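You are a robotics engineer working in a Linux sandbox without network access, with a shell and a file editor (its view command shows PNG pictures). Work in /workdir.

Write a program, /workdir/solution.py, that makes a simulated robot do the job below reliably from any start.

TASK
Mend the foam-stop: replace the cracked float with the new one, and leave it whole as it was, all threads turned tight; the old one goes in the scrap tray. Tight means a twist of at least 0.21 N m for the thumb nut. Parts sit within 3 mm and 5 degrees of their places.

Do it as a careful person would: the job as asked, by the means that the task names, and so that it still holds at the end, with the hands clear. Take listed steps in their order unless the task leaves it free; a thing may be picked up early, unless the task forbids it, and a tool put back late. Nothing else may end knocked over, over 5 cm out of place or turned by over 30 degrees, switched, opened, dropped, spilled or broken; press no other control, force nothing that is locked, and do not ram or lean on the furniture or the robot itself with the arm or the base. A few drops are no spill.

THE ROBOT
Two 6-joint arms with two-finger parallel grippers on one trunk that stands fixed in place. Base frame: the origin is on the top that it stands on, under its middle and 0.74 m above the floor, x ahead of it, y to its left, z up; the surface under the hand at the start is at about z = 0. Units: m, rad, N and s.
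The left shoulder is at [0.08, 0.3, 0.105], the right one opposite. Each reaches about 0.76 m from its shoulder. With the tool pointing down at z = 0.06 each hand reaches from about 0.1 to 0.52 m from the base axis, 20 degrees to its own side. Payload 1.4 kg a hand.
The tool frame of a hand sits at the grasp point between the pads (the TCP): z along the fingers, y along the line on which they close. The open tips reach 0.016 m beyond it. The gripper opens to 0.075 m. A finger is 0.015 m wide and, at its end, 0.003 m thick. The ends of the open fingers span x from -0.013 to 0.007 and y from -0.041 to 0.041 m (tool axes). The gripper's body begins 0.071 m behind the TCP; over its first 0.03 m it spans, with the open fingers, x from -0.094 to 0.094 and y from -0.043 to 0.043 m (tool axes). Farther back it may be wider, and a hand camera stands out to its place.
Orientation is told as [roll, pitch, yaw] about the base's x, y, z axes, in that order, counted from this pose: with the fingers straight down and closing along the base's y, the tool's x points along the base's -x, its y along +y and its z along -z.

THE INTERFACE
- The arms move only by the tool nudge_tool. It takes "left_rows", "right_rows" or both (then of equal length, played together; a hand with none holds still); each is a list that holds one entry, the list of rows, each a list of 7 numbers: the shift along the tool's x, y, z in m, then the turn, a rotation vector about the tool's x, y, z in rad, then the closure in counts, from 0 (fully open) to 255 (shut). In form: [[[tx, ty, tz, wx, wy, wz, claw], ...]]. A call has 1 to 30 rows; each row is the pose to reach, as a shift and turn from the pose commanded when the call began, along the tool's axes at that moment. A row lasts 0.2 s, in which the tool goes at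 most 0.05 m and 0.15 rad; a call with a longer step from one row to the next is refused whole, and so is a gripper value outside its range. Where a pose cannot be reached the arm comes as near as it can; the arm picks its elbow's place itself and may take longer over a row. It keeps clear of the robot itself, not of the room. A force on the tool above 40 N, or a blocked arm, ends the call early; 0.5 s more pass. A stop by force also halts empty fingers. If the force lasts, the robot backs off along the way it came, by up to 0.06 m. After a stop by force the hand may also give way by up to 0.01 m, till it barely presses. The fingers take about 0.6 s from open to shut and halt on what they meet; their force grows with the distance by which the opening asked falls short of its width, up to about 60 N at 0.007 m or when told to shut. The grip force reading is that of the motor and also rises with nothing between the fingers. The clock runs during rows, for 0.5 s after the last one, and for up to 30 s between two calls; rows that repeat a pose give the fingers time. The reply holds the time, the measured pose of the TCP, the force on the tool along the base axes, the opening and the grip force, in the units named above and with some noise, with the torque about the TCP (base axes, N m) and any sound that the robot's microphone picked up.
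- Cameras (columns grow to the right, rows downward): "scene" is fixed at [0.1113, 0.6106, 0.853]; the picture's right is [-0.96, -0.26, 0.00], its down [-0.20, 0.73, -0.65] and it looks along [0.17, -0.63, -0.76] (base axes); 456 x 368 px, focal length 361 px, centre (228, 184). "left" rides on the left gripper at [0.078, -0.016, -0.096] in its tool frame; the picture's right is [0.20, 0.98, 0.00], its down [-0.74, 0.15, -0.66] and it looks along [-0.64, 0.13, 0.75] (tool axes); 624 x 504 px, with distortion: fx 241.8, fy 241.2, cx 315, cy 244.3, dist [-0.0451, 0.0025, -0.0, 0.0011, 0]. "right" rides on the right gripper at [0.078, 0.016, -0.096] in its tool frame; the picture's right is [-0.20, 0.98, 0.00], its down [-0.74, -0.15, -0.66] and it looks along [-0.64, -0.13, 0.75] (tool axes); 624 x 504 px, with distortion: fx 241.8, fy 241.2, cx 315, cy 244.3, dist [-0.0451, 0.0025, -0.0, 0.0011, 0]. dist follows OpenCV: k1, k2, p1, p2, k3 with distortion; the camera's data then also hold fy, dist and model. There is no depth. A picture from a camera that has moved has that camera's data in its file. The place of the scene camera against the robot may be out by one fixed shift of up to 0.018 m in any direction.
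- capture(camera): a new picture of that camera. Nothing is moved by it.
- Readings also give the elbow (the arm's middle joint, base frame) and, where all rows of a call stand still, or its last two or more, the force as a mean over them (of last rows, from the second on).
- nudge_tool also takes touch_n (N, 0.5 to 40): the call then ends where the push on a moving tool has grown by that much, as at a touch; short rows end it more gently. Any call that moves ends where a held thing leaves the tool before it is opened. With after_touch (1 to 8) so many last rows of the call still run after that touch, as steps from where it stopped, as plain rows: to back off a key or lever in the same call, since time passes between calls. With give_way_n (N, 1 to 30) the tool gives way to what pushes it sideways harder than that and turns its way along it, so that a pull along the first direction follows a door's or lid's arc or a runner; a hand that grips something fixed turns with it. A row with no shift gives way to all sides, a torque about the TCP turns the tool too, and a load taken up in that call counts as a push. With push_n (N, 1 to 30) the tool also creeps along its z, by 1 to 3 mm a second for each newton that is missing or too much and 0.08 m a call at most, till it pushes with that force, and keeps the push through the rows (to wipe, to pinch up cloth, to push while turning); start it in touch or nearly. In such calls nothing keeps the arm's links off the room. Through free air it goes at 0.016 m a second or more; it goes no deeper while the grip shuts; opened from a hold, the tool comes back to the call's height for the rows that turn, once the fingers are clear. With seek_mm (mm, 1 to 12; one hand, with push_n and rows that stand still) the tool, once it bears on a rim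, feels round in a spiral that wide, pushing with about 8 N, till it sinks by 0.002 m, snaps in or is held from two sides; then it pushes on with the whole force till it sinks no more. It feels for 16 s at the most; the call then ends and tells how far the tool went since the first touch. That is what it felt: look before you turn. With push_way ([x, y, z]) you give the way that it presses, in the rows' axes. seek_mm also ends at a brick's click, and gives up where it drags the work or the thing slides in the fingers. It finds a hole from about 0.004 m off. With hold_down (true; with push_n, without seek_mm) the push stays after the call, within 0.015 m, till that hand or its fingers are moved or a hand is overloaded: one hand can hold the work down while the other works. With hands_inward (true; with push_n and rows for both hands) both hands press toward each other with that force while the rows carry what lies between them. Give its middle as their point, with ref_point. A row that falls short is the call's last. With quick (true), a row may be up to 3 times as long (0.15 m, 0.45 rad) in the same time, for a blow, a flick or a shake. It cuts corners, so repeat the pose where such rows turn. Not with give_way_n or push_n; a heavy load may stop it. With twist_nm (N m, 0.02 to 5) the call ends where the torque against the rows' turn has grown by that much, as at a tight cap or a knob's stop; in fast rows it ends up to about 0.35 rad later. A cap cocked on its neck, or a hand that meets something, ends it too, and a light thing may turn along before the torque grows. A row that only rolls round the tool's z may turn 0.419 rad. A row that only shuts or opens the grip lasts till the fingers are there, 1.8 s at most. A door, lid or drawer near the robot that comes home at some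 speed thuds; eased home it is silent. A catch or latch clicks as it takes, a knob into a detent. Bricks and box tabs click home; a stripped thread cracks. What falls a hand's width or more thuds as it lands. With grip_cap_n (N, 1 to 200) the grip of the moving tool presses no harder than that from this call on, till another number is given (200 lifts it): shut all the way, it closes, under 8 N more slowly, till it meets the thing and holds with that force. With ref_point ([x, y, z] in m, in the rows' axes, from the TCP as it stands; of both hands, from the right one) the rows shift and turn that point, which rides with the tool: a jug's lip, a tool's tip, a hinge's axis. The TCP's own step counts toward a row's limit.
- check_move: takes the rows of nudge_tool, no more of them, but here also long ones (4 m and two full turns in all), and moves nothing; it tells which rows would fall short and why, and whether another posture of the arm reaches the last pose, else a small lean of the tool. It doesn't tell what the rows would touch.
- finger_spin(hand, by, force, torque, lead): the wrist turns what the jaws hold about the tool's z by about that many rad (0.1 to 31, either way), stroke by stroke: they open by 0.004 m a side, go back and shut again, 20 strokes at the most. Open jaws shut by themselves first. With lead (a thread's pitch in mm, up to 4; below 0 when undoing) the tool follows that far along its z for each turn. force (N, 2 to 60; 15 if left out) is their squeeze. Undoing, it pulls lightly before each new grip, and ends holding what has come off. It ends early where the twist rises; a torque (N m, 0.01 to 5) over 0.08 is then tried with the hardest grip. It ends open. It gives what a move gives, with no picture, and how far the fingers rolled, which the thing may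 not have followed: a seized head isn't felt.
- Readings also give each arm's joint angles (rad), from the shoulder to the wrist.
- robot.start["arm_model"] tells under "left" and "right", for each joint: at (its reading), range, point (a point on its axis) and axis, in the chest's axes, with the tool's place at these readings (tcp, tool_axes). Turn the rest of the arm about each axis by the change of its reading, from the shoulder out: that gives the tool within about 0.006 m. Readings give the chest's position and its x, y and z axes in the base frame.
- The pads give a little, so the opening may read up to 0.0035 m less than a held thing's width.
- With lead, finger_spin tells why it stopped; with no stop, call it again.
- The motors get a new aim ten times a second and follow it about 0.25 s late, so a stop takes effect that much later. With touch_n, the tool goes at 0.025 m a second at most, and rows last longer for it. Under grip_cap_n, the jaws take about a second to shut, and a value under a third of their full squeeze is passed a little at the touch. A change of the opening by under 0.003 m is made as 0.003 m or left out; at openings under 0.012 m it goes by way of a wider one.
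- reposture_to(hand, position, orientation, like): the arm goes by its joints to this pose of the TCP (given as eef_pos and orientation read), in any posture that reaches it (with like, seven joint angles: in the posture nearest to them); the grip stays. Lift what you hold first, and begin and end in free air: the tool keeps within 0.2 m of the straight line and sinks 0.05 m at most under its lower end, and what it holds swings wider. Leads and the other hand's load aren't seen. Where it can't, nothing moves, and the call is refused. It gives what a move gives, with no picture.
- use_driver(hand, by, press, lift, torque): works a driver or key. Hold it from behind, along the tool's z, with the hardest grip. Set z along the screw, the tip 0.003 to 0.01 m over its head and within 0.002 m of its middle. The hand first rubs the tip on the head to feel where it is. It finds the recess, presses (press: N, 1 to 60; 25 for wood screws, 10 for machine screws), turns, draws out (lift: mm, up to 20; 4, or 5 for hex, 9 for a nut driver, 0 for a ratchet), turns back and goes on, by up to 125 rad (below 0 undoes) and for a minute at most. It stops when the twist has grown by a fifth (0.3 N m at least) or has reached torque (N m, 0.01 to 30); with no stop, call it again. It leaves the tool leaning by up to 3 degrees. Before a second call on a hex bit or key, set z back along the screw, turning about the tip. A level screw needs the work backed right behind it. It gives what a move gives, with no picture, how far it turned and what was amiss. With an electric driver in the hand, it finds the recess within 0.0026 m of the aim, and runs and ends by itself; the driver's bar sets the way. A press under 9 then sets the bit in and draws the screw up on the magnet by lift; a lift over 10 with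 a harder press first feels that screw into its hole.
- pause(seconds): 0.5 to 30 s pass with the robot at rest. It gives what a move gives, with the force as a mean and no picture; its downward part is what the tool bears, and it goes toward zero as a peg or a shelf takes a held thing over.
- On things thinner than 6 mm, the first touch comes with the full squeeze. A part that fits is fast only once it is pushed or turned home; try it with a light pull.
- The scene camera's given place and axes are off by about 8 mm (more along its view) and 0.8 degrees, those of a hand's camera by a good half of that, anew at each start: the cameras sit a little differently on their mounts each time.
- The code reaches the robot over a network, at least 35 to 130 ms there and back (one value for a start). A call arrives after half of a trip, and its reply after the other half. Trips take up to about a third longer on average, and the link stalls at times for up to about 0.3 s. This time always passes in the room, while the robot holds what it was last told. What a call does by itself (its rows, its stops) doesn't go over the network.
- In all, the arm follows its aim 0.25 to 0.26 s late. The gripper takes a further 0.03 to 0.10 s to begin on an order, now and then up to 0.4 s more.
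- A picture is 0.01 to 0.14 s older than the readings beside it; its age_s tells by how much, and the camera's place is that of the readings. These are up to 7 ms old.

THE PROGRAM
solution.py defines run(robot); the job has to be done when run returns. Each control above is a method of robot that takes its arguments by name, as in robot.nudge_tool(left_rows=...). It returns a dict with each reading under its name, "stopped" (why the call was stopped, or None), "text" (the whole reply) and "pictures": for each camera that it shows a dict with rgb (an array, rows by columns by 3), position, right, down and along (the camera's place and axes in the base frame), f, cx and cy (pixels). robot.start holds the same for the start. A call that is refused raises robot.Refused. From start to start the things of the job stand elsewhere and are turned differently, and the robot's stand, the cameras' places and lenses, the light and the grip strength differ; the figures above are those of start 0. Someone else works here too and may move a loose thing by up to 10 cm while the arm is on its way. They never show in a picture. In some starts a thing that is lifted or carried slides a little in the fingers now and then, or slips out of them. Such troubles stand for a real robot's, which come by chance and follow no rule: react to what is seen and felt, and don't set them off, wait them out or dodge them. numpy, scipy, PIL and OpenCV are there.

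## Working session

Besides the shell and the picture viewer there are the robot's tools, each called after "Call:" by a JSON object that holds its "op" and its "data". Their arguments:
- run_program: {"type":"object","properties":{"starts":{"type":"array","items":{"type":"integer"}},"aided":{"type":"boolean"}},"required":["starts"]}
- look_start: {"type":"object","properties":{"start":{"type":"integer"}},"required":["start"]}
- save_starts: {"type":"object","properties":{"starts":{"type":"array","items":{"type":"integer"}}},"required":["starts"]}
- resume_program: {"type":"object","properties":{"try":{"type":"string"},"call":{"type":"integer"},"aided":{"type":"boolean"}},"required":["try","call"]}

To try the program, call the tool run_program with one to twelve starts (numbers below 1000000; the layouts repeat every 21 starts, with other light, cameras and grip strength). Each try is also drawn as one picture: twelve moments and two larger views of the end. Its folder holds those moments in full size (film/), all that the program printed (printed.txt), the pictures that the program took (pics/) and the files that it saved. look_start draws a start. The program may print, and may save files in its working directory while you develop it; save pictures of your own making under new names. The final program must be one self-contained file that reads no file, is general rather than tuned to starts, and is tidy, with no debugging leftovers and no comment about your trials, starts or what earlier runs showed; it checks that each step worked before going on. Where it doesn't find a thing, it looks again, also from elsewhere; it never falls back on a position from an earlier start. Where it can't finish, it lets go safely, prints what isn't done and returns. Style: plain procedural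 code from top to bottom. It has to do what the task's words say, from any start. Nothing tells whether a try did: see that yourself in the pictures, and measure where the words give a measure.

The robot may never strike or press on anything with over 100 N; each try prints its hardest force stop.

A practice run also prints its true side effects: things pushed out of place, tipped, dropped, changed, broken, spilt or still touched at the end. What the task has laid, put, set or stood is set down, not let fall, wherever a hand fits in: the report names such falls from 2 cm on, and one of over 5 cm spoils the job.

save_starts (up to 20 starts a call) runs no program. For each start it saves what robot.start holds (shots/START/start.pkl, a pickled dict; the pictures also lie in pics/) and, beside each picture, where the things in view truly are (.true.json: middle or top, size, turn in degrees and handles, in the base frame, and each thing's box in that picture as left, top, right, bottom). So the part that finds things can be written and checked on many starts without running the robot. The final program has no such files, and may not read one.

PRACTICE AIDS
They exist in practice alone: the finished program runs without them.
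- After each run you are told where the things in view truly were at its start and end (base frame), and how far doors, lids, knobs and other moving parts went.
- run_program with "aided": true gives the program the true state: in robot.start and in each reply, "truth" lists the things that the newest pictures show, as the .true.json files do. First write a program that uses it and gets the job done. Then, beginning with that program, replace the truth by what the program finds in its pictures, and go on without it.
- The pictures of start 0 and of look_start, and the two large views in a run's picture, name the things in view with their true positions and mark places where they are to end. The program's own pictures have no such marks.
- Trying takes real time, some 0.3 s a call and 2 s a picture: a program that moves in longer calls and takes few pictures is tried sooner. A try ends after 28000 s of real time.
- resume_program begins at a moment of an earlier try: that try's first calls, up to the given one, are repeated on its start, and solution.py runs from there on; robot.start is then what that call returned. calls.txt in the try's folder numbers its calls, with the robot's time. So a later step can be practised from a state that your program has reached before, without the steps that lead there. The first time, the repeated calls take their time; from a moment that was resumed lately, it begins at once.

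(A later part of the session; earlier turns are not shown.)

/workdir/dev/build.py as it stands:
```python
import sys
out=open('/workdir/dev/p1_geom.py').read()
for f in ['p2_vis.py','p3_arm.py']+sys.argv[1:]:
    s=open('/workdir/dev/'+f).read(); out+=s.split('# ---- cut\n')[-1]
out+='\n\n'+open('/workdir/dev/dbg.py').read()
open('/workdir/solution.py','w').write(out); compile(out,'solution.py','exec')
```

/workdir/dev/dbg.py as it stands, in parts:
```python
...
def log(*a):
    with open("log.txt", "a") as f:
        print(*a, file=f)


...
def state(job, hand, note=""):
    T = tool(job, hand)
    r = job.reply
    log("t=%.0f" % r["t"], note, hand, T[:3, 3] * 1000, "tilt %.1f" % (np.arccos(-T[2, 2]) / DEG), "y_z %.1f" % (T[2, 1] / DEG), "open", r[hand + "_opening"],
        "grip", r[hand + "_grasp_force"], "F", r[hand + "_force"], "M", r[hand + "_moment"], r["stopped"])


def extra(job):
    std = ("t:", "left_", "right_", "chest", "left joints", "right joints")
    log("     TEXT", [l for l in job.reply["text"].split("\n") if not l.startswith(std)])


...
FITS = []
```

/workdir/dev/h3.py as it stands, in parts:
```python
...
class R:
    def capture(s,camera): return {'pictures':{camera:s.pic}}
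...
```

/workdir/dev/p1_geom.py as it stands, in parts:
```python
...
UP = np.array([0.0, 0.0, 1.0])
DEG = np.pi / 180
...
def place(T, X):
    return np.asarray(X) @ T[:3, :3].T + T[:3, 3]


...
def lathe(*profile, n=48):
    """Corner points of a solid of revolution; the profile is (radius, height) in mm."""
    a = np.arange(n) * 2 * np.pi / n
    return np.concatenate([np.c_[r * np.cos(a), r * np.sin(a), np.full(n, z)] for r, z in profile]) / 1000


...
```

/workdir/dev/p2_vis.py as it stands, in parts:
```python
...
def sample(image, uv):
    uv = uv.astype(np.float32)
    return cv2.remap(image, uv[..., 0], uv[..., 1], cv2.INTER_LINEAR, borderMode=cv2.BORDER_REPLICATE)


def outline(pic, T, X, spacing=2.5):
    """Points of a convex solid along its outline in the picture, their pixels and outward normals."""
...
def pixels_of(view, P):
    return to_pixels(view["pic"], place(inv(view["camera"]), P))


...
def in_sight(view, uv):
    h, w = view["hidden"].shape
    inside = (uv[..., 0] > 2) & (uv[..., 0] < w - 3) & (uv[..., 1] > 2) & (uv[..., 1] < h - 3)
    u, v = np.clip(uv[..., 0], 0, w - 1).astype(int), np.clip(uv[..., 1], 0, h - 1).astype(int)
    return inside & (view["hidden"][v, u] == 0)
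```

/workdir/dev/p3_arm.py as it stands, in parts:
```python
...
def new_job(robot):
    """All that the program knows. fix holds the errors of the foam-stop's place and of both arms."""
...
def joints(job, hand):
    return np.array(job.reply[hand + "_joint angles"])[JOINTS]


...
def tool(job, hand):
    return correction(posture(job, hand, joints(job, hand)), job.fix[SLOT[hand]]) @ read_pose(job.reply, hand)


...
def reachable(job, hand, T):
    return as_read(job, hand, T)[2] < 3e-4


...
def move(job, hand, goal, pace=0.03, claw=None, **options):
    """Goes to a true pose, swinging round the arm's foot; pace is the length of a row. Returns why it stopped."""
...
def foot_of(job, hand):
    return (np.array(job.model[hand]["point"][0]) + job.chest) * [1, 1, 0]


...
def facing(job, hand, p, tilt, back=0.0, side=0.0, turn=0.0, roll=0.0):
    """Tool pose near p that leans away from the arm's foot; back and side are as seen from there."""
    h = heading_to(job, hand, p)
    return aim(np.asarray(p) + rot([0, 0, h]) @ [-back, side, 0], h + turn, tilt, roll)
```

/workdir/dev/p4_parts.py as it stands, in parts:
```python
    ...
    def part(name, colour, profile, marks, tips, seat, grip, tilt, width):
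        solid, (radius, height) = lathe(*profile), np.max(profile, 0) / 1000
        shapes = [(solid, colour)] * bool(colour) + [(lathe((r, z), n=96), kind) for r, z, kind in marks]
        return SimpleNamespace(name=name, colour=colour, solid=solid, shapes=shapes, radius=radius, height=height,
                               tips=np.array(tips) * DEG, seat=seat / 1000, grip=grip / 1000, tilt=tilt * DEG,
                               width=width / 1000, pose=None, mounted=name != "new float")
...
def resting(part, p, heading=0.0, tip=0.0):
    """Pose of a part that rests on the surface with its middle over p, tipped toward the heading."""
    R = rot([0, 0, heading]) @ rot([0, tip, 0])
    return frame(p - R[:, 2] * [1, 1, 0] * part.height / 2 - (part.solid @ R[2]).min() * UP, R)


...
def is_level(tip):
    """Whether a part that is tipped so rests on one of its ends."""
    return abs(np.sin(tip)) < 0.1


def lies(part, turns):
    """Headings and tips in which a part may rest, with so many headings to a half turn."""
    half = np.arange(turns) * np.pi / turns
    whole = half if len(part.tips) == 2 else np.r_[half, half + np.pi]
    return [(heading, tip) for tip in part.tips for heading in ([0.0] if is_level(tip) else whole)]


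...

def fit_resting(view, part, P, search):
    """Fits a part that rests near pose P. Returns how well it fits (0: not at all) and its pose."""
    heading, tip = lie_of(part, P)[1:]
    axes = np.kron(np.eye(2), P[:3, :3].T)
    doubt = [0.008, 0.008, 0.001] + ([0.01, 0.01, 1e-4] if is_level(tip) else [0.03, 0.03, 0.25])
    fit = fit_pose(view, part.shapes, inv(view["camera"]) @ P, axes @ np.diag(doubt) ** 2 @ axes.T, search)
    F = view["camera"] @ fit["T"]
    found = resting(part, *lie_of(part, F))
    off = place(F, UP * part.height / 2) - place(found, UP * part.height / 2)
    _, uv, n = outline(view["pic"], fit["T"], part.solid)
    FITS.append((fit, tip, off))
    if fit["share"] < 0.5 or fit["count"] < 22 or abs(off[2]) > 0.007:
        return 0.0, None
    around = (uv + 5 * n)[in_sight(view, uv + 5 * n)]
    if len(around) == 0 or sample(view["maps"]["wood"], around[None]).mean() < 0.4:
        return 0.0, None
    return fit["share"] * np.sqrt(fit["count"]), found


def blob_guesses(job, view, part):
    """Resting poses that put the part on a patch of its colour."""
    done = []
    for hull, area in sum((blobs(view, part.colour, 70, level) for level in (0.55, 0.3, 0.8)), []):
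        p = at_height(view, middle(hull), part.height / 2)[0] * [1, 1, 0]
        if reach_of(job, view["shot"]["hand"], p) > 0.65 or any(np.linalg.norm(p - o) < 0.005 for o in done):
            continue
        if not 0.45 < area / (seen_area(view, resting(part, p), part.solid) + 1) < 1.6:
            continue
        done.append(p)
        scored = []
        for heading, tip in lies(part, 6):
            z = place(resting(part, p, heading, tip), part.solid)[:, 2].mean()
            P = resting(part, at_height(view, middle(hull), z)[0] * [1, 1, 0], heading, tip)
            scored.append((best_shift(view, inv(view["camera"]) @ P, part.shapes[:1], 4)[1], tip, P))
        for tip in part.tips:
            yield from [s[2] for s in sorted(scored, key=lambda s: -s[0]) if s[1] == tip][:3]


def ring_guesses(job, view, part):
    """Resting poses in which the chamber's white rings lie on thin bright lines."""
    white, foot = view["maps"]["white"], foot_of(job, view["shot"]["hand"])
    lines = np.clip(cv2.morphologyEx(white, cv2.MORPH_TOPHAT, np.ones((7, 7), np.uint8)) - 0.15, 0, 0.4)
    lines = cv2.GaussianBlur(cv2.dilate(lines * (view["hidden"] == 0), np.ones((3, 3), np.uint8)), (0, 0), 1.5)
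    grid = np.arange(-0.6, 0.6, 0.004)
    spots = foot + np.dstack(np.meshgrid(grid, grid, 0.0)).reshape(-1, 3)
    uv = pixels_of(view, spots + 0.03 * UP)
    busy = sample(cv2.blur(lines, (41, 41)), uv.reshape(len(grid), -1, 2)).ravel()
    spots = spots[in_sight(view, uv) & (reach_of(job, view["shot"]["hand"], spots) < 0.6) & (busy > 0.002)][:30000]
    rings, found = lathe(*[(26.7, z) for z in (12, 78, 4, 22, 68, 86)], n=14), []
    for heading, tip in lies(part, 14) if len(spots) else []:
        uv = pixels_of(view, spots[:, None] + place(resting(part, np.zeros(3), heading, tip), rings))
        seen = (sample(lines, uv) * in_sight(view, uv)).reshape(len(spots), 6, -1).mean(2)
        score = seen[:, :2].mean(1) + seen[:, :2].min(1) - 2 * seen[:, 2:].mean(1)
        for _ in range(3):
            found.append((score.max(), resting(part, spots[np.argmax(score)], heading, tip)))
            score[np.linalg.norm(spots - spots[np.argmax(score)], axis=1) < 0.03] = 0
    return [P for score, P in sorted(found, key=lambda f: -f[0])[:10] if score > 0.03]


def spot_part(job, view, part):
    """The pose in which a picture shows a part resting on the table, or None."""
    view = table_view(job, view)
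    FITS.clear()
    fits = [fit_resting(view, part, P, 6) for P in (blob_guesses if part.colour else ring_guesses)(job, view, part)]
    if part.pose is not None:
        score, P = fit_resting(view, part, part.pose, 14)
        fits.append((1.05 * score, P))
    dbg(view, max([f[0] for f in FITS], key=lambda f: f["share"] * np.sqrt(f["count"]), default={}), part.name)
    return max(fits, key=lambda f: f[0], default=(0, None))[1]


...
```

```bash
cd /workdir/dev; python3 - <<'E'
s=open('p4_parts.py').read()
a=s.index("    _, uv, n = outline(view[\"pic\"], fit[\"T\"], part.solid)\n"); b=s.index("def blob_guesses")
s=s[:a]+'''    FITS.append((fit, tip, off))
    if fit["share"] < 0.55 or fit["count"] < 22 or abs(off[2]) > 0.007:
        return 0.0, None
    _, uv, n = outline(view["pic"], fit["T"], part.solid)
    inside = np.concatenate([uv + k * (uv.mean(0) - uv) for k in (0.2, 0.4, 0.6)])
    if part.colour:
        right = mean_of(view, part.colour, inside) > (0.72 if part.colour == "dark" else 0.3)
    else:
        right = mean_of(view, "dark", inside) < 0.55
    if not right or mean_of(view, "wood", uv + 5 * n) < 0.4:
        return 0.0, None
    score = sum(np.sqrt(len(line)) * (line.mean() - 0.4) for line in fit["lines"])
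    return score - (len(part.tips) > 2 and not is_level(tip)), found


'''+s[b:]
s=s.replace('''def fit_resting(''','''def mean_of(view, colour, uv):
    uv = uv[in_sight(view, uv)]
    return sample(view["maps"][colour], uv[None]).mean() if len(uv) else 0.0


def fit_resting(''')
s=s.replace('''    return max(fits, key=lambda f: f[0], default=(0, None))[1]
''','''    return max([(1.7 if part.colour else 2.5, None)] + fits, key=lambda f: f[0])[1]
''')
open('p4_parts.py','w').write(s)
E
python3 build.py p4_parts.py; export OMP_NUM_THREADS=1; for n in "thumb nut" cover "old float" "new float" chamber; do python3 t1.py "$n"; done
```

```text
thumb nut {('near', 'ok'): 48, ('out', 'none'): 101, ('out', 'ok'): 42, ('near', 'tip'): 2, ('out', 'tip'): 1} time 1.0799813270568848
near err [ 4.5   8.5  11.73] share [0.61 0.69 0.89]
out err [ 5.49  9.27 16.49] share [0.65 0.77 0.97]
cover {('near', 'ok'): 48, ('out', 'none'): 105, ('out', 'ok'): 37, ('near', 'tip'): 2, ('out', 'miss'): 1, ('out', 'tip'): 1} time 0.23706960678100586
near err [3.64 6.72 8.78] share [0.71 0.83 0.95]
out err [ 4.26  7.77 12.59] share [0.62 0.78 0.96]
old float {('near', 'ok'): 28, ('out', 'ok'): 60, ('out', 'none'): 77, ('near', 'miss'): 4, ('out', 'miss'): 7} time 0.44914770126342773
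near err [2.2  4.11 4.94] share [0.59 0.68 0.84]
out err [ 3.37  8.23 12.57] share [0.59 0.65 0.78]
new float {('near', 'ok'): 21, ('out', 'miss'): 10, ('out', 'ok'): 43, ('out', 'none'): 91, ('near', 'miss'): 5} time 0.11382222175598145
near err [3.4  7.15 8.18] share [0.7  0.76 0.91]
out err [ 3.25 10.02 27.96] share [0.7  0.81 0.9 ]
chamber {('out', 'none'): 114, ('near', 'ok'): 18, ('out', 'ok'): 27, ('near', 'miss'): 11, ('out', 'miss'): 3, ('near', 'FALSE'): 1} time 2.2051191329956055
near err [1.42 2.92 3.53] share [0.64 0.7  0.9 ]
out err [ 2.99  7.44 29.53] share [0.72 0.78 0.89]
```

```bash
cd /workdir/dev; python3 - <<'E'
from PIL import Image
ims=[Image.open('/tmp/%s.png'%n) for n in ('old_float','new_float','chamber')]
W=Image.new('RGB',(1920,sum(i.size[1] for i in ims))); y=0
for i in ims: W.paste(i,(0,y)); y+=i.size[1]
W.save('/tmp/all.png'); print(W.size)
E
```

```text
(1920, 1440)
```

View /tmp/all.png

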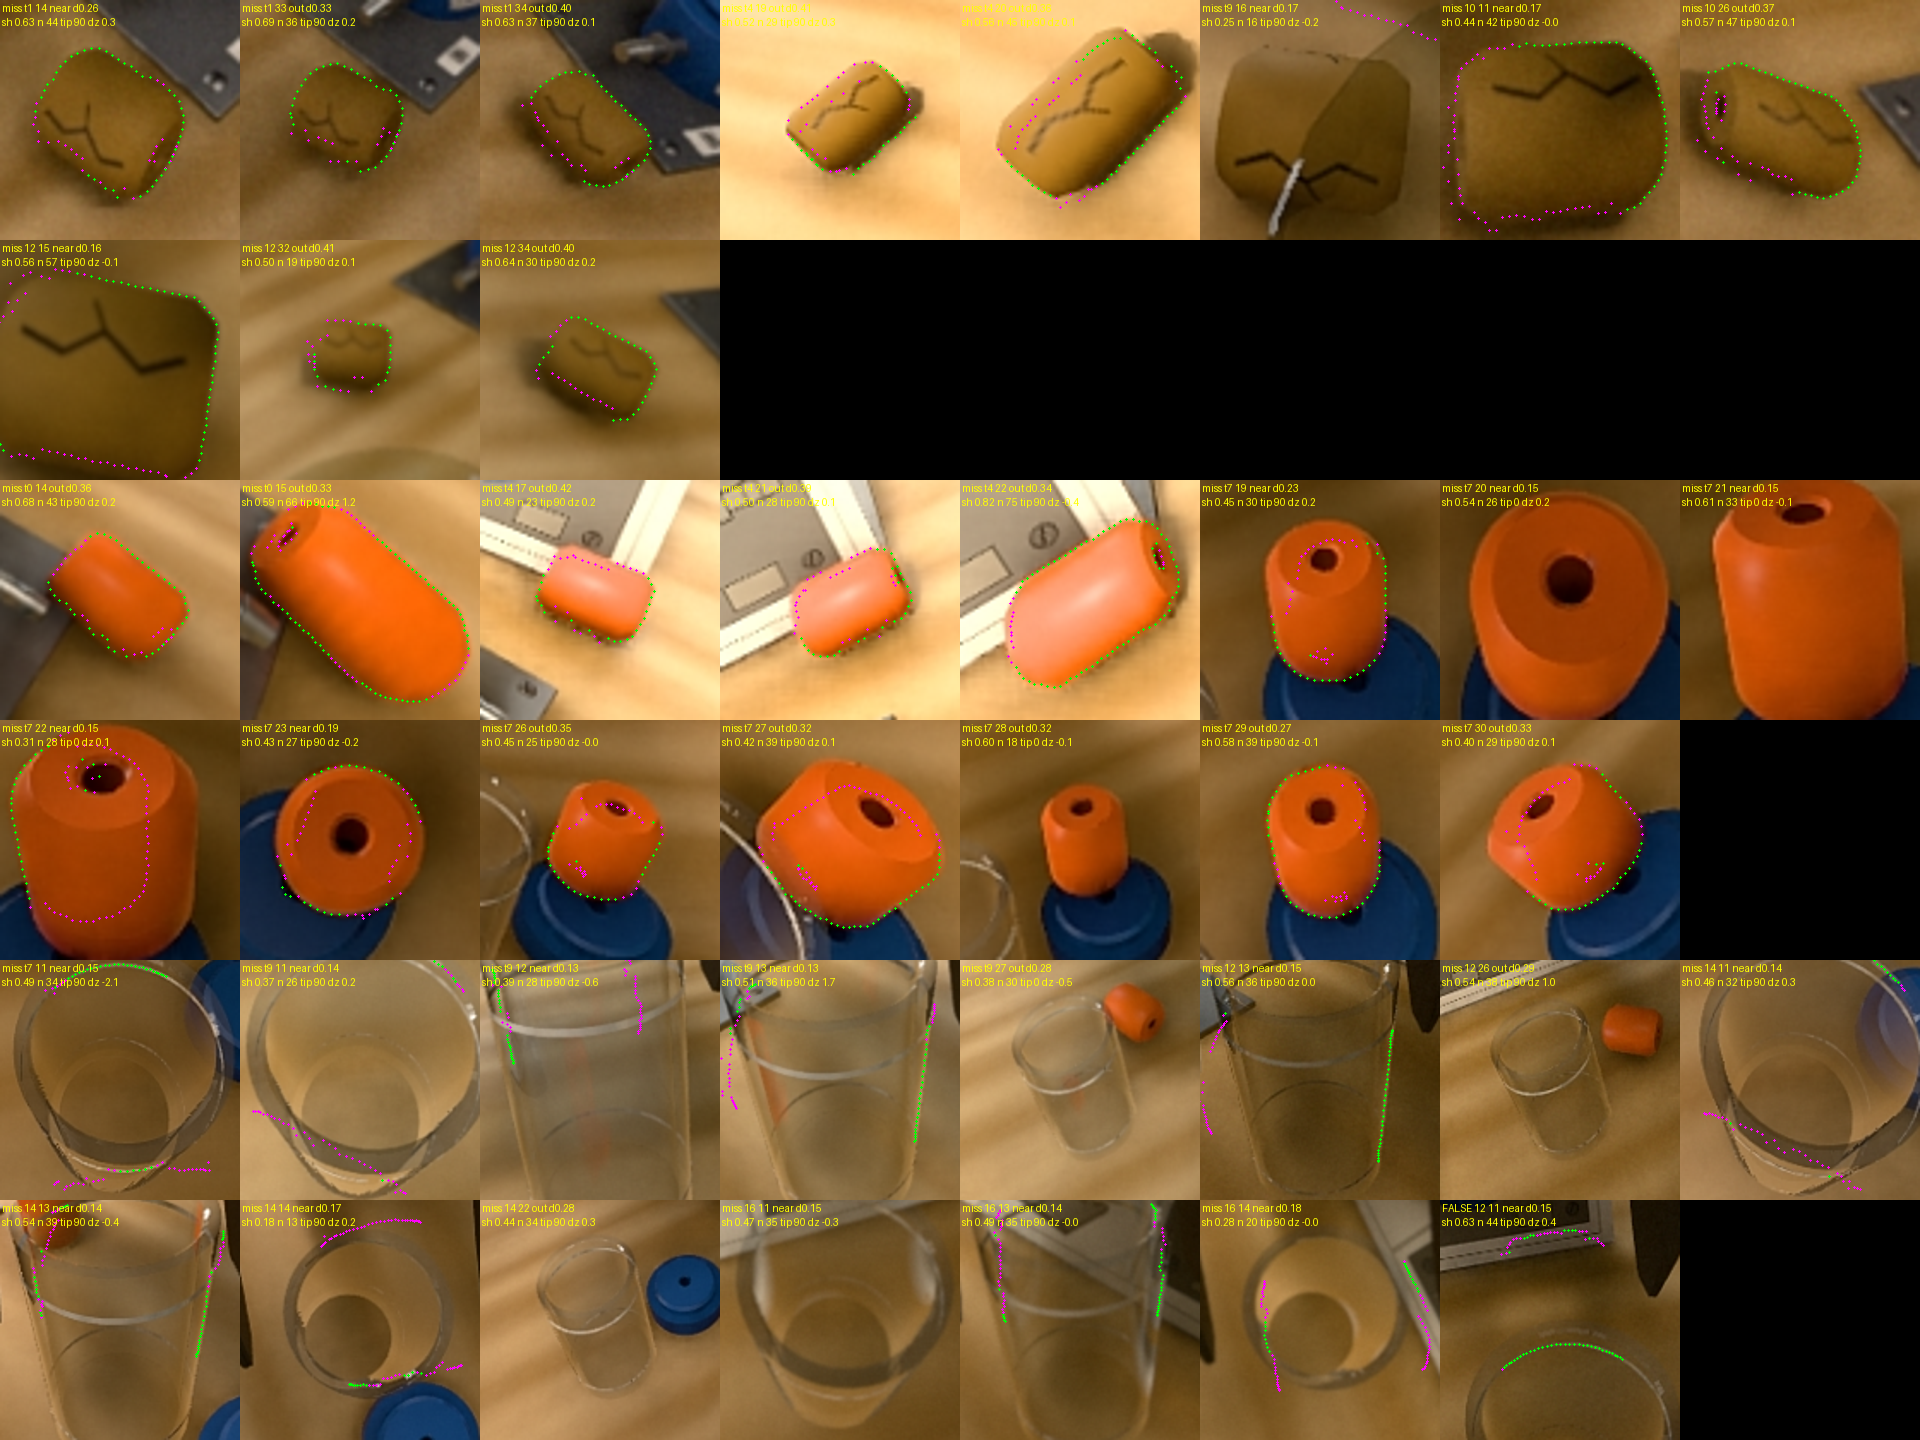

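```bash
cd /workdir/dev; python3 - <<'E'
s=open('p4_parts.py').read()
a=s.index("    FITS.append((fit, tip, off))"); b=s.index("def blob_guesses")
s=s[:a]+'''    FITS.append((fit, tip, off))
    if fit["count"] < 22 or abs(off[2]) > 0.007:
        return 0.0, None
    _, uv, n = outline(view["pic"], fit["T"], part.solid)
    inside = np.concatenate([uv + k * (uv.mean(0) - uv) for k in (0.2, 0.4, 0.6)])
    scores = np.array([np.sqrt(len(line)) * (line.mean() - 0.4) for line in fit["lines"]])
    if part.colour:
        right = fit["share"] > 0.52 and mean_of(view, part.colour, inside) > (0.72 if part.colour == "dark" else 0.15)
    elif is_level(tip):
        right, scores = mean_of(view, "dark", inside) < 0.55 and scores.max() > 2, np.maximum(scores, 0)
    else:
        right = mean_of(view, "dark", inside) < 0.55 and scores.min() > 0.3 and scores.sum() > 2.5
    if not right or mean_of(view, "wood", uv + 5 * n) < 0.4:
        return 0.0, None
    return scores.sum() - (len(part.tips) > 2 and not is_level(tip)), found


'''+s[b:]
s=s.replace("(1.7 if part.colour else 2.5, None)",'(1.7 if part.colour == "dark" else 0.5, None)')
old=s[s.index("    rings, found = lathe("):s.index("def spot_part")]
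new='''    rings, found = lathe(*[(26.7, z) for z in (12, 78, 4, 22, 68, 86)], n=14), []
    for heading, tip in lies(part, 14) if len(spots) else []:
        uv = pixels_of(view, spots[:, None] + place(resting(part, np.zeros(3), heading, tip), rings))
        seen = (sample(lines, uv) * in_sight(view, uv)).reshape(len(spots), 6, -1).mean(2)
        score = seen[:, :2].mean(1) + (seen[:, :2].min(1) if tip else seen[:, 1]) - 2 * seen[:, 2:].mean(1)
        for _ in range(3 if tip else 6):
            found.append((score.max(), tip, resting(part, spots[np.argmax(score)], heading, tip)))
            score[np.linalg.norm(spots - spots[np.argmax(score)], axis=1) < 0.02] = 0
    found.sort(key=lambda f: -f[0])
    return [P for k, (score, tip, P) in enumerate(found) if score > 0.03 and (k < 10 or not tip)]


'''
s=s.replace(old,new)
open('p4_parts.py','w').write(s)
E
python3 build.py p4_parts.py; export OMP_NUM_THREADS=1; for n in  cover "old float" "new float" chamber; do python3 t1.py "$n" | head -1; done;  python3 - <<'E'
from PIL import Image
ims=[Image.open('/tmp/%s.png'%n) for n in ('cover','old_float','chamber')]
W=Image.new('RGB',(1920,sum(i.size[1] for i in ims))); y=0
for i in ims: W.paste(i,(0,y)); y+=i.size[1]
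W.save('/tmp/all.png'); print(W.size)
E
```

```text
cover {('near', 'ok'): 48, ('out', 'none'): 105, ('out', 'ok'): 37, ('near', 'tip'): 2, ('out', 'miss'): 1, ('out', 'tip'): 1} time 0.2655332088470459
old float {('near', 'ok'): 30, ('out', 'ok'): 65, ('out', 'none'): 77, ('out', 'miss'): 2, ('near', 'miss'): 2} time 0.3726062774658203
new float {('near', 'ok'): 21, ('out', 'ok'): 46, ('out', 'none'): 91, ('out', 'miss'): 6, ('near', 'miss'): 5, ('out', 'tip'): 1} time 0.0918874740600586
chamber {('out', 'none'): 105, ('out', 'FALSE'): 11, ('near', 'ok'): 21, ('out', 'ok'): 27, ('near', 'miss'): 9, ('out', 'miss'): 1} time 1.8303132057189941
(1920, 1200)
```

View /tmp/all.png

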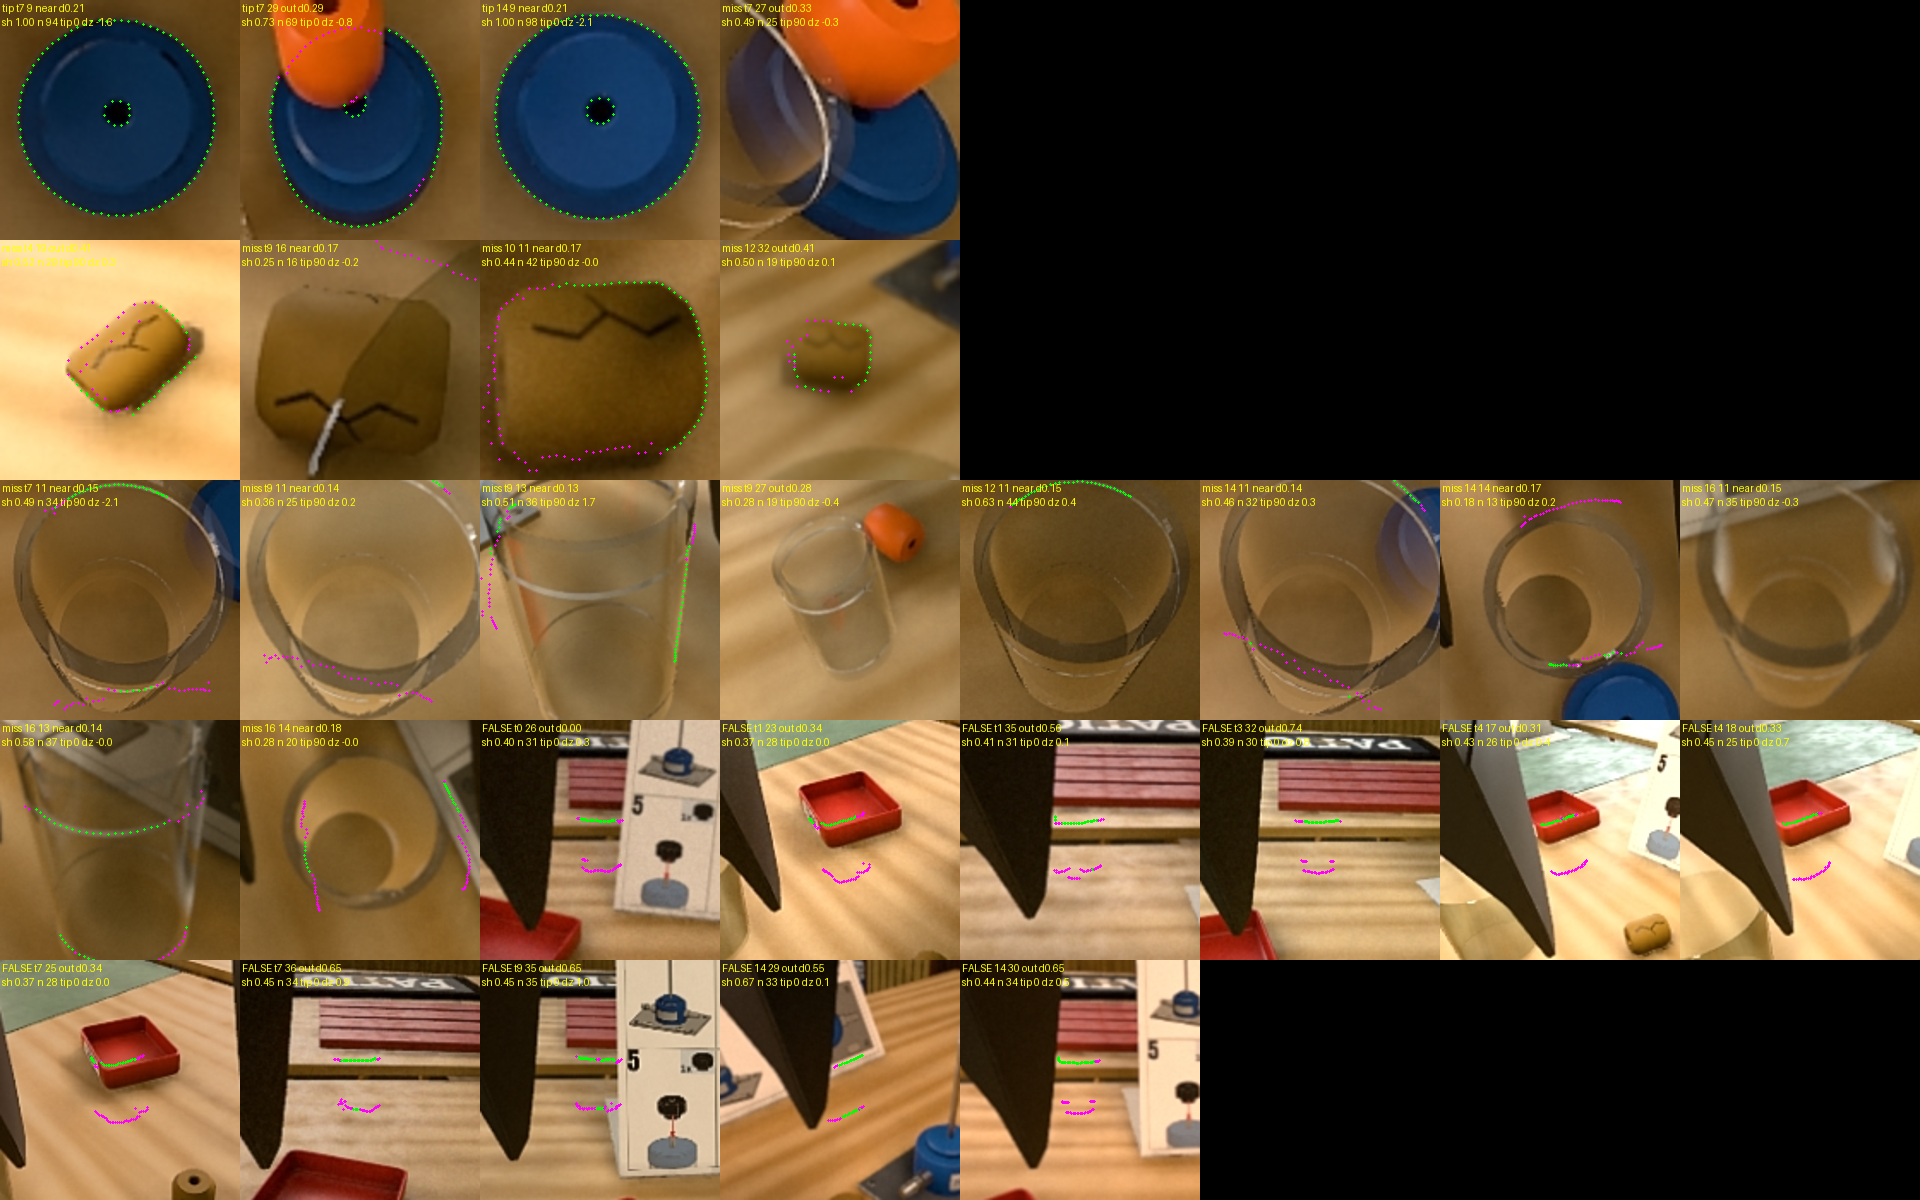

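```bash
cd /workdir/dev; python3 - <<'E'
s=open('p4_parts.py').read()
s=s.replace('''    elif is_level(tip):
        right, scores''','''    elif is_level(tip) and np.linalg.norm(fit["T"][:3, 3]) < 0.4:
        right, scores''')
open('p4_parts.py','w').write(s)
E
python3 build.py p4_parts.py; export OMP_NUM_THREADS=1; python3 t1.py chamber | head -1
cat > e10.py <<'E'
def run(robot):
    job = new_job(robot)
    hand = "right"
    p = foot_of(job, hand) + 0.3 * np.array([np.cos(-0.6), np.sin(-0.6), 0])
    move(job, hand, facing(job, hand, p + 0.14 * UP, 10 * DEG))
    for turn, tilt in [(0, 55), (80, -60), (0, -30), (-80, -60)]:
        move(job, hand, facing(job, hand, p + 0.12 * UP, 5 * DEG))
        move(job, hand, facing(job, hand, p + 0.09 * UP, tilt * DEG, turn=turn * DEG))
        state(job, hand, "start %d %d" % (turn, tilt)); log(joints(job, hand))
        for z in np.arange(0.06, -0.012, -0.008):
            move(job, hand, facing(job, hand, p + z * UP, tilt * DEG, turn=turn * DEG), pace=0.004, touch_n=10)
            log("  z %.0f -> %.1f" % (z * 1000, tool(job, hand)[2, 3] * 1000), job.reply["right_force"], job.reply["right_moment"], job.reply["stopped"])
            if tool(job, hand)[2, 3] - z > 0.009:
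                break
        robot.capture(camera="scene"); robot.capture(camera="left")
        move(job, hand, facing(job, hand, p + 0.09 * UP, tilt * DEG, turn=turn * DEG))
    for r in (0.2, 0.26, 0.32, 0.4):
        p = foot_of(job, hand) + [r, 0, 0.025]
        log("reach", r, [(turn, [t for t in range(-70, 71, 10) if reachable(job, hand, facing(job, hand, p, t * DEG, turn=turn * DEG))][::1][0:1]) for turn in (0, 30, 45, 60, 75, 90, 105, 120)])
E
python3 build.py p4_parts.py e10.py
```

```text
chamber {('out', 'none'): 115, ('near', 'ok'): 21, ('out', 'ok'): 27, ('near', 'miss'): 9, ('out', 'miss'): 1, ('out', 'FALSE'): 1} time 1.9952466487884521
```

Call:
{"op": "run_program", "data": {"starts": [0], "aided": true}}

```text
start 0: the program ran to its end; ended at 35 s after 32 calls; force stops 0; side effects: none; picture: runs/018_start0/film.png
truly, at the start (base frame, m): new float middle [0.405, -0.279, 0.02], turned 111.0 degrees; clear chamber middle [0.295, -0.152, 0.087], turned -90.0 degrees; chamber cover middle [0.295, -0.152, 0.136], turned -90.0 degrees; thumb nut middle [0.295, -0.152, 0.158], turned -90.0 degrees; cracked float middle [0.295, -0.152, 0.07], turned -90.0 degrees; scrap tray top [0.457, 0.327, 0.004], turned -115.0 degrees; scrap tray middle [0.457, 0.327, 0.015], turned -115.0 degrees; cup of pale blue paint middle [0.155, 0.128, 0.045], turned -78.0 degrees; leaflet middle [0.575, -0.016, 0.133], turned -103.0 degrees
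truly, at the end (base frame, m): new float middle [0.405, -0.279, 0.02], turned 111.0 degrees; clear chamber middle [0.295, -0.152, 0.087], turned -90.0 degrees; chamber cover middle [0.295, -0.152, 0.136], turned -90.0 degrees; thumb nut middle [0.295, -0.152, 0.158], turned -90.0 degrees; cracked float middle [0.295, -0.152, 0.07], turned -90.0 degrees; scrap tray top [0.457, 0.327, 0.004], turned -115.0 degrees; scrap tray middle [0.457, 0.327, 0.015], turned -115.0 degrees; cup of pale blue paint middle [0.155, 0.128, 0.045], turned -78.0 degrees; leaflet middle [0.575, -0.016, 0.133], turned -103.0 degrees
```

```bash
cd /workdir/runs; d=$(ls -d 018*); cut -c1-170 $d/log.txt
```

```text
t=5 start 0 55 right [ 306.87 -467.58   88.84] tilt 54.1 y_z -0.1 open 0.075 grip 0.0 F [0.6, 0.3, 0.5] M [0.05, 0.0, -0.01] None
[-0.6  -0.53  2.6   0.11  1.57 -0.  ]
  z 60 -> 61.4 [0.2, 1.2, 0.5] [0.03, 0.02, -0.03] None
  z 52 -> 51.4 [0.2, -0.2, 0.9] [0.0, -0.02, 0.01] None
  z 44 -> 43.8 [-0.2, -0.5, 0.7] [-0.01, 0.03, 0.0] None
  z 36 -> 35.5 [0.5, -0.7, -0.1] [0.03, 0.04, 0.03] None
  z 28 -> 27.8 [0.0, 0.2, 0.5] [-0.03, -0.01, 0.03] None
  z 20 -> 20.5 [-2.3, 0.3, 6.1] [0.65, 0.77, 0.21] None
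  z 12 -> 19.4 [-1.1, 0.7, -0.2] [0.05, -0.02, 0.01] stopped in row 3 (right hand): the force on the tool changed by as much as was asked; the commanded pose now lies on 
  z 4 -> 19.4 [-0.7, -0.7, 2.6] [0.33, 0.39, 0.19] stopped in row 3 (right hand): the force on the tool changed by as much as was asked; the commanded pose now lies on th
t=20 start 80 -60 right [ 307.61 -469.15  107.7 ] tilt 23.5 y_z -11.7 open 0.075 grip 0.0 F [0.0, 0.0, -0.4] M [-0.02, -0.04, -0.02] None
[-0.39  0.49  1.39  1.53  1.87 -0.27]
  z 60 -> 103.6 [0.4, 0.0, 0.8] [0.01, 0.02, -0.02] None
t=26 start 0 -30 right [ 305.83 -468.87  102.93] tilt 13.5 y_z -0.4 open 0.075 grip 0.0 F [-0.5, -0.2, -0.1] M [0.01, 0.01, 0.01] None
[-0.6   0.49  1.35  1.52  1.58  0.  ]
  z 60 -> 95.8 [0.0, -0.9, -0.2] [0.01, 0.02, -0.01] None
t=32 start -80 -60 right [ 307.09 -468.15  105.83] tilt 24.8 y_z 11.8 open 0.075 grip 0.0 F [0.0, 0.3, -0.6] M [-0.02, 0.05, 0.01] None
[-0.81  0.5   1.4   1.53  1.25  0.29]
  z 60 -> 101.3 [0.8, -0.2, 0.2] [0.01, 0.02, 0.01] None
reach 0.2 [(0, [-40]), (30, [-40]), (45, [-50]), (60, [-60]), (75, [-70]), (90, [-70]), (105, [-70]), (120, [-70])]
reach 0.26 [(0, [-30]), (30, [-30]), (45, [-40]), (60, [-50]), (75, [-60]), (90, [-70]), (105, [-70]), (120, [-70])]
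reach 0.32 [(0, [-20]), (30, [-20]), (45, [-30]), (60, [-40]), (75, [-50]), (90, [-70]), (105, [-70]), (120, [-60])]
reach 0.4 [(0, [-10]), (30, [-10]), (45, [-10]), (60, [-20]), (75, [-40]), (90, [-60]), (105, [-70]), (120, [])]
```

```bash
cd /workdir/dev; cat > e10.py <<'E'
def run(robot):
    job = new_job(robot)
    hand = "right"
    p = foot_of(job, hand) + 0.27 * np.array([np.cos(-0.6), np.sin(-0.6), 0])
    move(job, hand, facing(job, hand, p + 0.14 * UP, 10 * DEG))
    for turn, tilt in [(90, -60), (-90, -50), (90, 48)]:
        move(job, hand, facing(job, hand, p + 0.1 * UP, 5 * DEG))
        move(job, hand, facing(job, hand, p + 0.08 * UP, 0, turn=turn * DEG))
        move(job, hand, facing(job, hand, p + 0.08 * UP, tilt * DEG, turn=turn * DEG))
        state(job, hand, "start %d %d" % (turn, tilt)); log(joints(job, hand)); extra(job)
        for z in np.arange(0.05, -0.012, -0.008):
            move(job, hand, facing(job, hand, p + z * UP, tilt * DEG, turn=turn * DEG), pace=0.004, touch_n=10)
            log("  z %.0f -> %.1f" % (z * 1000, tool(job, hand)[2, 3] * 1000), job.reply["right_force"], job.reply["right_moment"], job.reply["stopped"])
            if tool(job, hand)[2, 3] - z > 0.009:
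                extra(job)
                break
        robot.capture(camera="scene"); robot.capture(camera="left")
        move(job, hand, facing(job, hand, p + 0.08 * UP, tilt * DEG, turn=turn * DEG))
        move(job, hand, facing(job, hand, p + 0.08 * UP, 0, turn=turn * DEG))
    move(job, hand, facing(job, hand, p + 0.1 * UP, 5 * DEG))
    move(job, hand, facing(job, hand, p + 0.1 * UP, -50 * DEG)); extra(job); state(job, hand)
E
python3 build.py p4_parts.py e10.py
```

```text
(no output)
```

Call:
{"op": "run_program", "data": {"starts": [0], "aided": true}}

```text
start 0: the program ran to its end; ended at 61 s after 37 calls; force stops 0; side effects: none; picture: runs/019_start0/film.png
truly, at the start (base frame, m): new float middle [0.405, -0.279, 0.02], turned 111.0 degrees; clear chamber middle [0.295, -0.152, 0.087], turned -90.0 degrees; chamber cover middle [0.295, -0.152, 0.136], turned -90.0 degrees; thumb nut middle [0.295, -0.152, 0.158], turned -90.0 degrees; cracked float middle [0.295, -0.152, 0.07], turned -90.0 degrees; scrap tray top [0.457, 0.327, 0.004], turned -115.0 degrees; scrap tray middle [0.457, 0.327, 0.015], turned -115.0 degrees; cup of pale blue paint middle [0.155, 0.128, 0.045], turned -78.0 degrees; leaflet middle [0.575, -0.016, 0.133], turned -103.0 degrees
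truly, at the end (base frame, m): new float middle [0.405, -0.279, 0.02], turned 111.0 degrees; clear chamber middle [0.295, -0.152, 0.087], turned -90.0 degrees; chamber cover middle [0.295, -0.152, 0.136], turned -90.0 degrees; thumb nut middle [0.295, -0.152, 0.158], turned -90.0 degrees; cracked float middle [0.295, -0.152, 0.07], turned -90.0 degrees; scrap tray top [0.457, 0.327, 0.004], turned -115.0 degrees; scrap tray middle [0.457, 0.327, 0.015], turned -115.0 degrees; cup of pale blue paint middle [0.155, 0.128, 0.045], turned -78.0 degrees; leaflet middle [0.575, -0.016, 0.133], turned -103.0 degrees
```

```bash
cd /workdir/runs; d=$(ls -d 019*); cut -c1-330 $d/log.txt
```

```text
t=9 start 90 -60 right [ 282.03 -452.06   80.55] tilt 59.8 y_z -0.1 open 0.075 grip 0.1 F [1.6, 1.3, -0.6] M [0.04, 0.03, -0.04] None
[-0.04  0.55  1.87  1.44  2.4  -0.69]
     TEXT []
  z 50 -> 53.2 [0.9, -0.5, 3.1] [0.25, -0.11, -0.12] None
  z 42 -> 52.9 [1.9, 1.0, 8.7] [0.88, -0.36, -0.34] None
     TEXT []
t=25 start -90 -50 right [ 282.48 -452.9    79.91] tilt 49.9 y_z 0.4 open 0.075 grip 0.1 F [-0.4, -0.4, -0.4] M [-0.04, 0.04, 0.0] None
[-1.13  0.42  1.91  1.33  0.84  0.84]
     TEXT []
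  z 50 -> 52.1 [-0.4, 0.4, -0.2] [0.0, -0.03, -0.01] None
  z 42 -> 42.3 [-0.1, -0.2, 0.3] [0.01, 0.02, -0.02] None
  z 34 -> 37.4 [-0.2, -1.8, 4.1] [-0.28, 0.35, 0.15] None
  z 26 -> 37.0 [-0.8, -3.3, 9.8] [-0.8, 0.82, 0.25] None
     TEXT []
t=43 start 90 48 right [ 282.61 -451.18   80.45] tilt 47.4 y_z -0.2 open 0.075 grip 0.1 F [0.9, -0.5, 0.3] M [-0.01, 0.04, 0.0] None
[-0.93  0.17  1.91  1.39  0.8  -2.04]
     TEXT []
  z 50 -> 51.1 [-0.9, 0.7, -0.4] [0.01, 0.01, 0.0] None
  z 42 -> 42.0 [0.9, 0.2, 1.0] [0.01, 0.03, -0.03] None
  z 34 -> 34.3 [0.3, -0.3, 0.3] [0.0, -0.01, 0.02] None
  z 26 -> 25.7 [-0.3, 0.8, 0.0] [-0.02, 0.02, 0.03] None
  z 18 -> 17.9 [0.3, -0.5, 0.8] [-0.01, -0.01, 0.02] None
  z 10 -> 13.0 [-0.7, -2.6, 3.8] [0.12, 0.1, 0.1] None
  z 2 -> 11.8 [-2.1, -2.7, 9.8] [0.19, 0.28, 0.17] None
     TEXT []
     TEXT ['right hand out of reach, approached as far as the arm can: row 5 (row 5: joint 4 at its end (1 is at the shoulder); short by 0.002 m and 0.122 rad)']
t=61  right [ 282.26 -451.49   99.84] tilt 17.7 y_z -0.3 open 0.075 grip 0.0 F [-0.7, 0.8, -0.2] M [0.01, -0.03, 0.0] None
```

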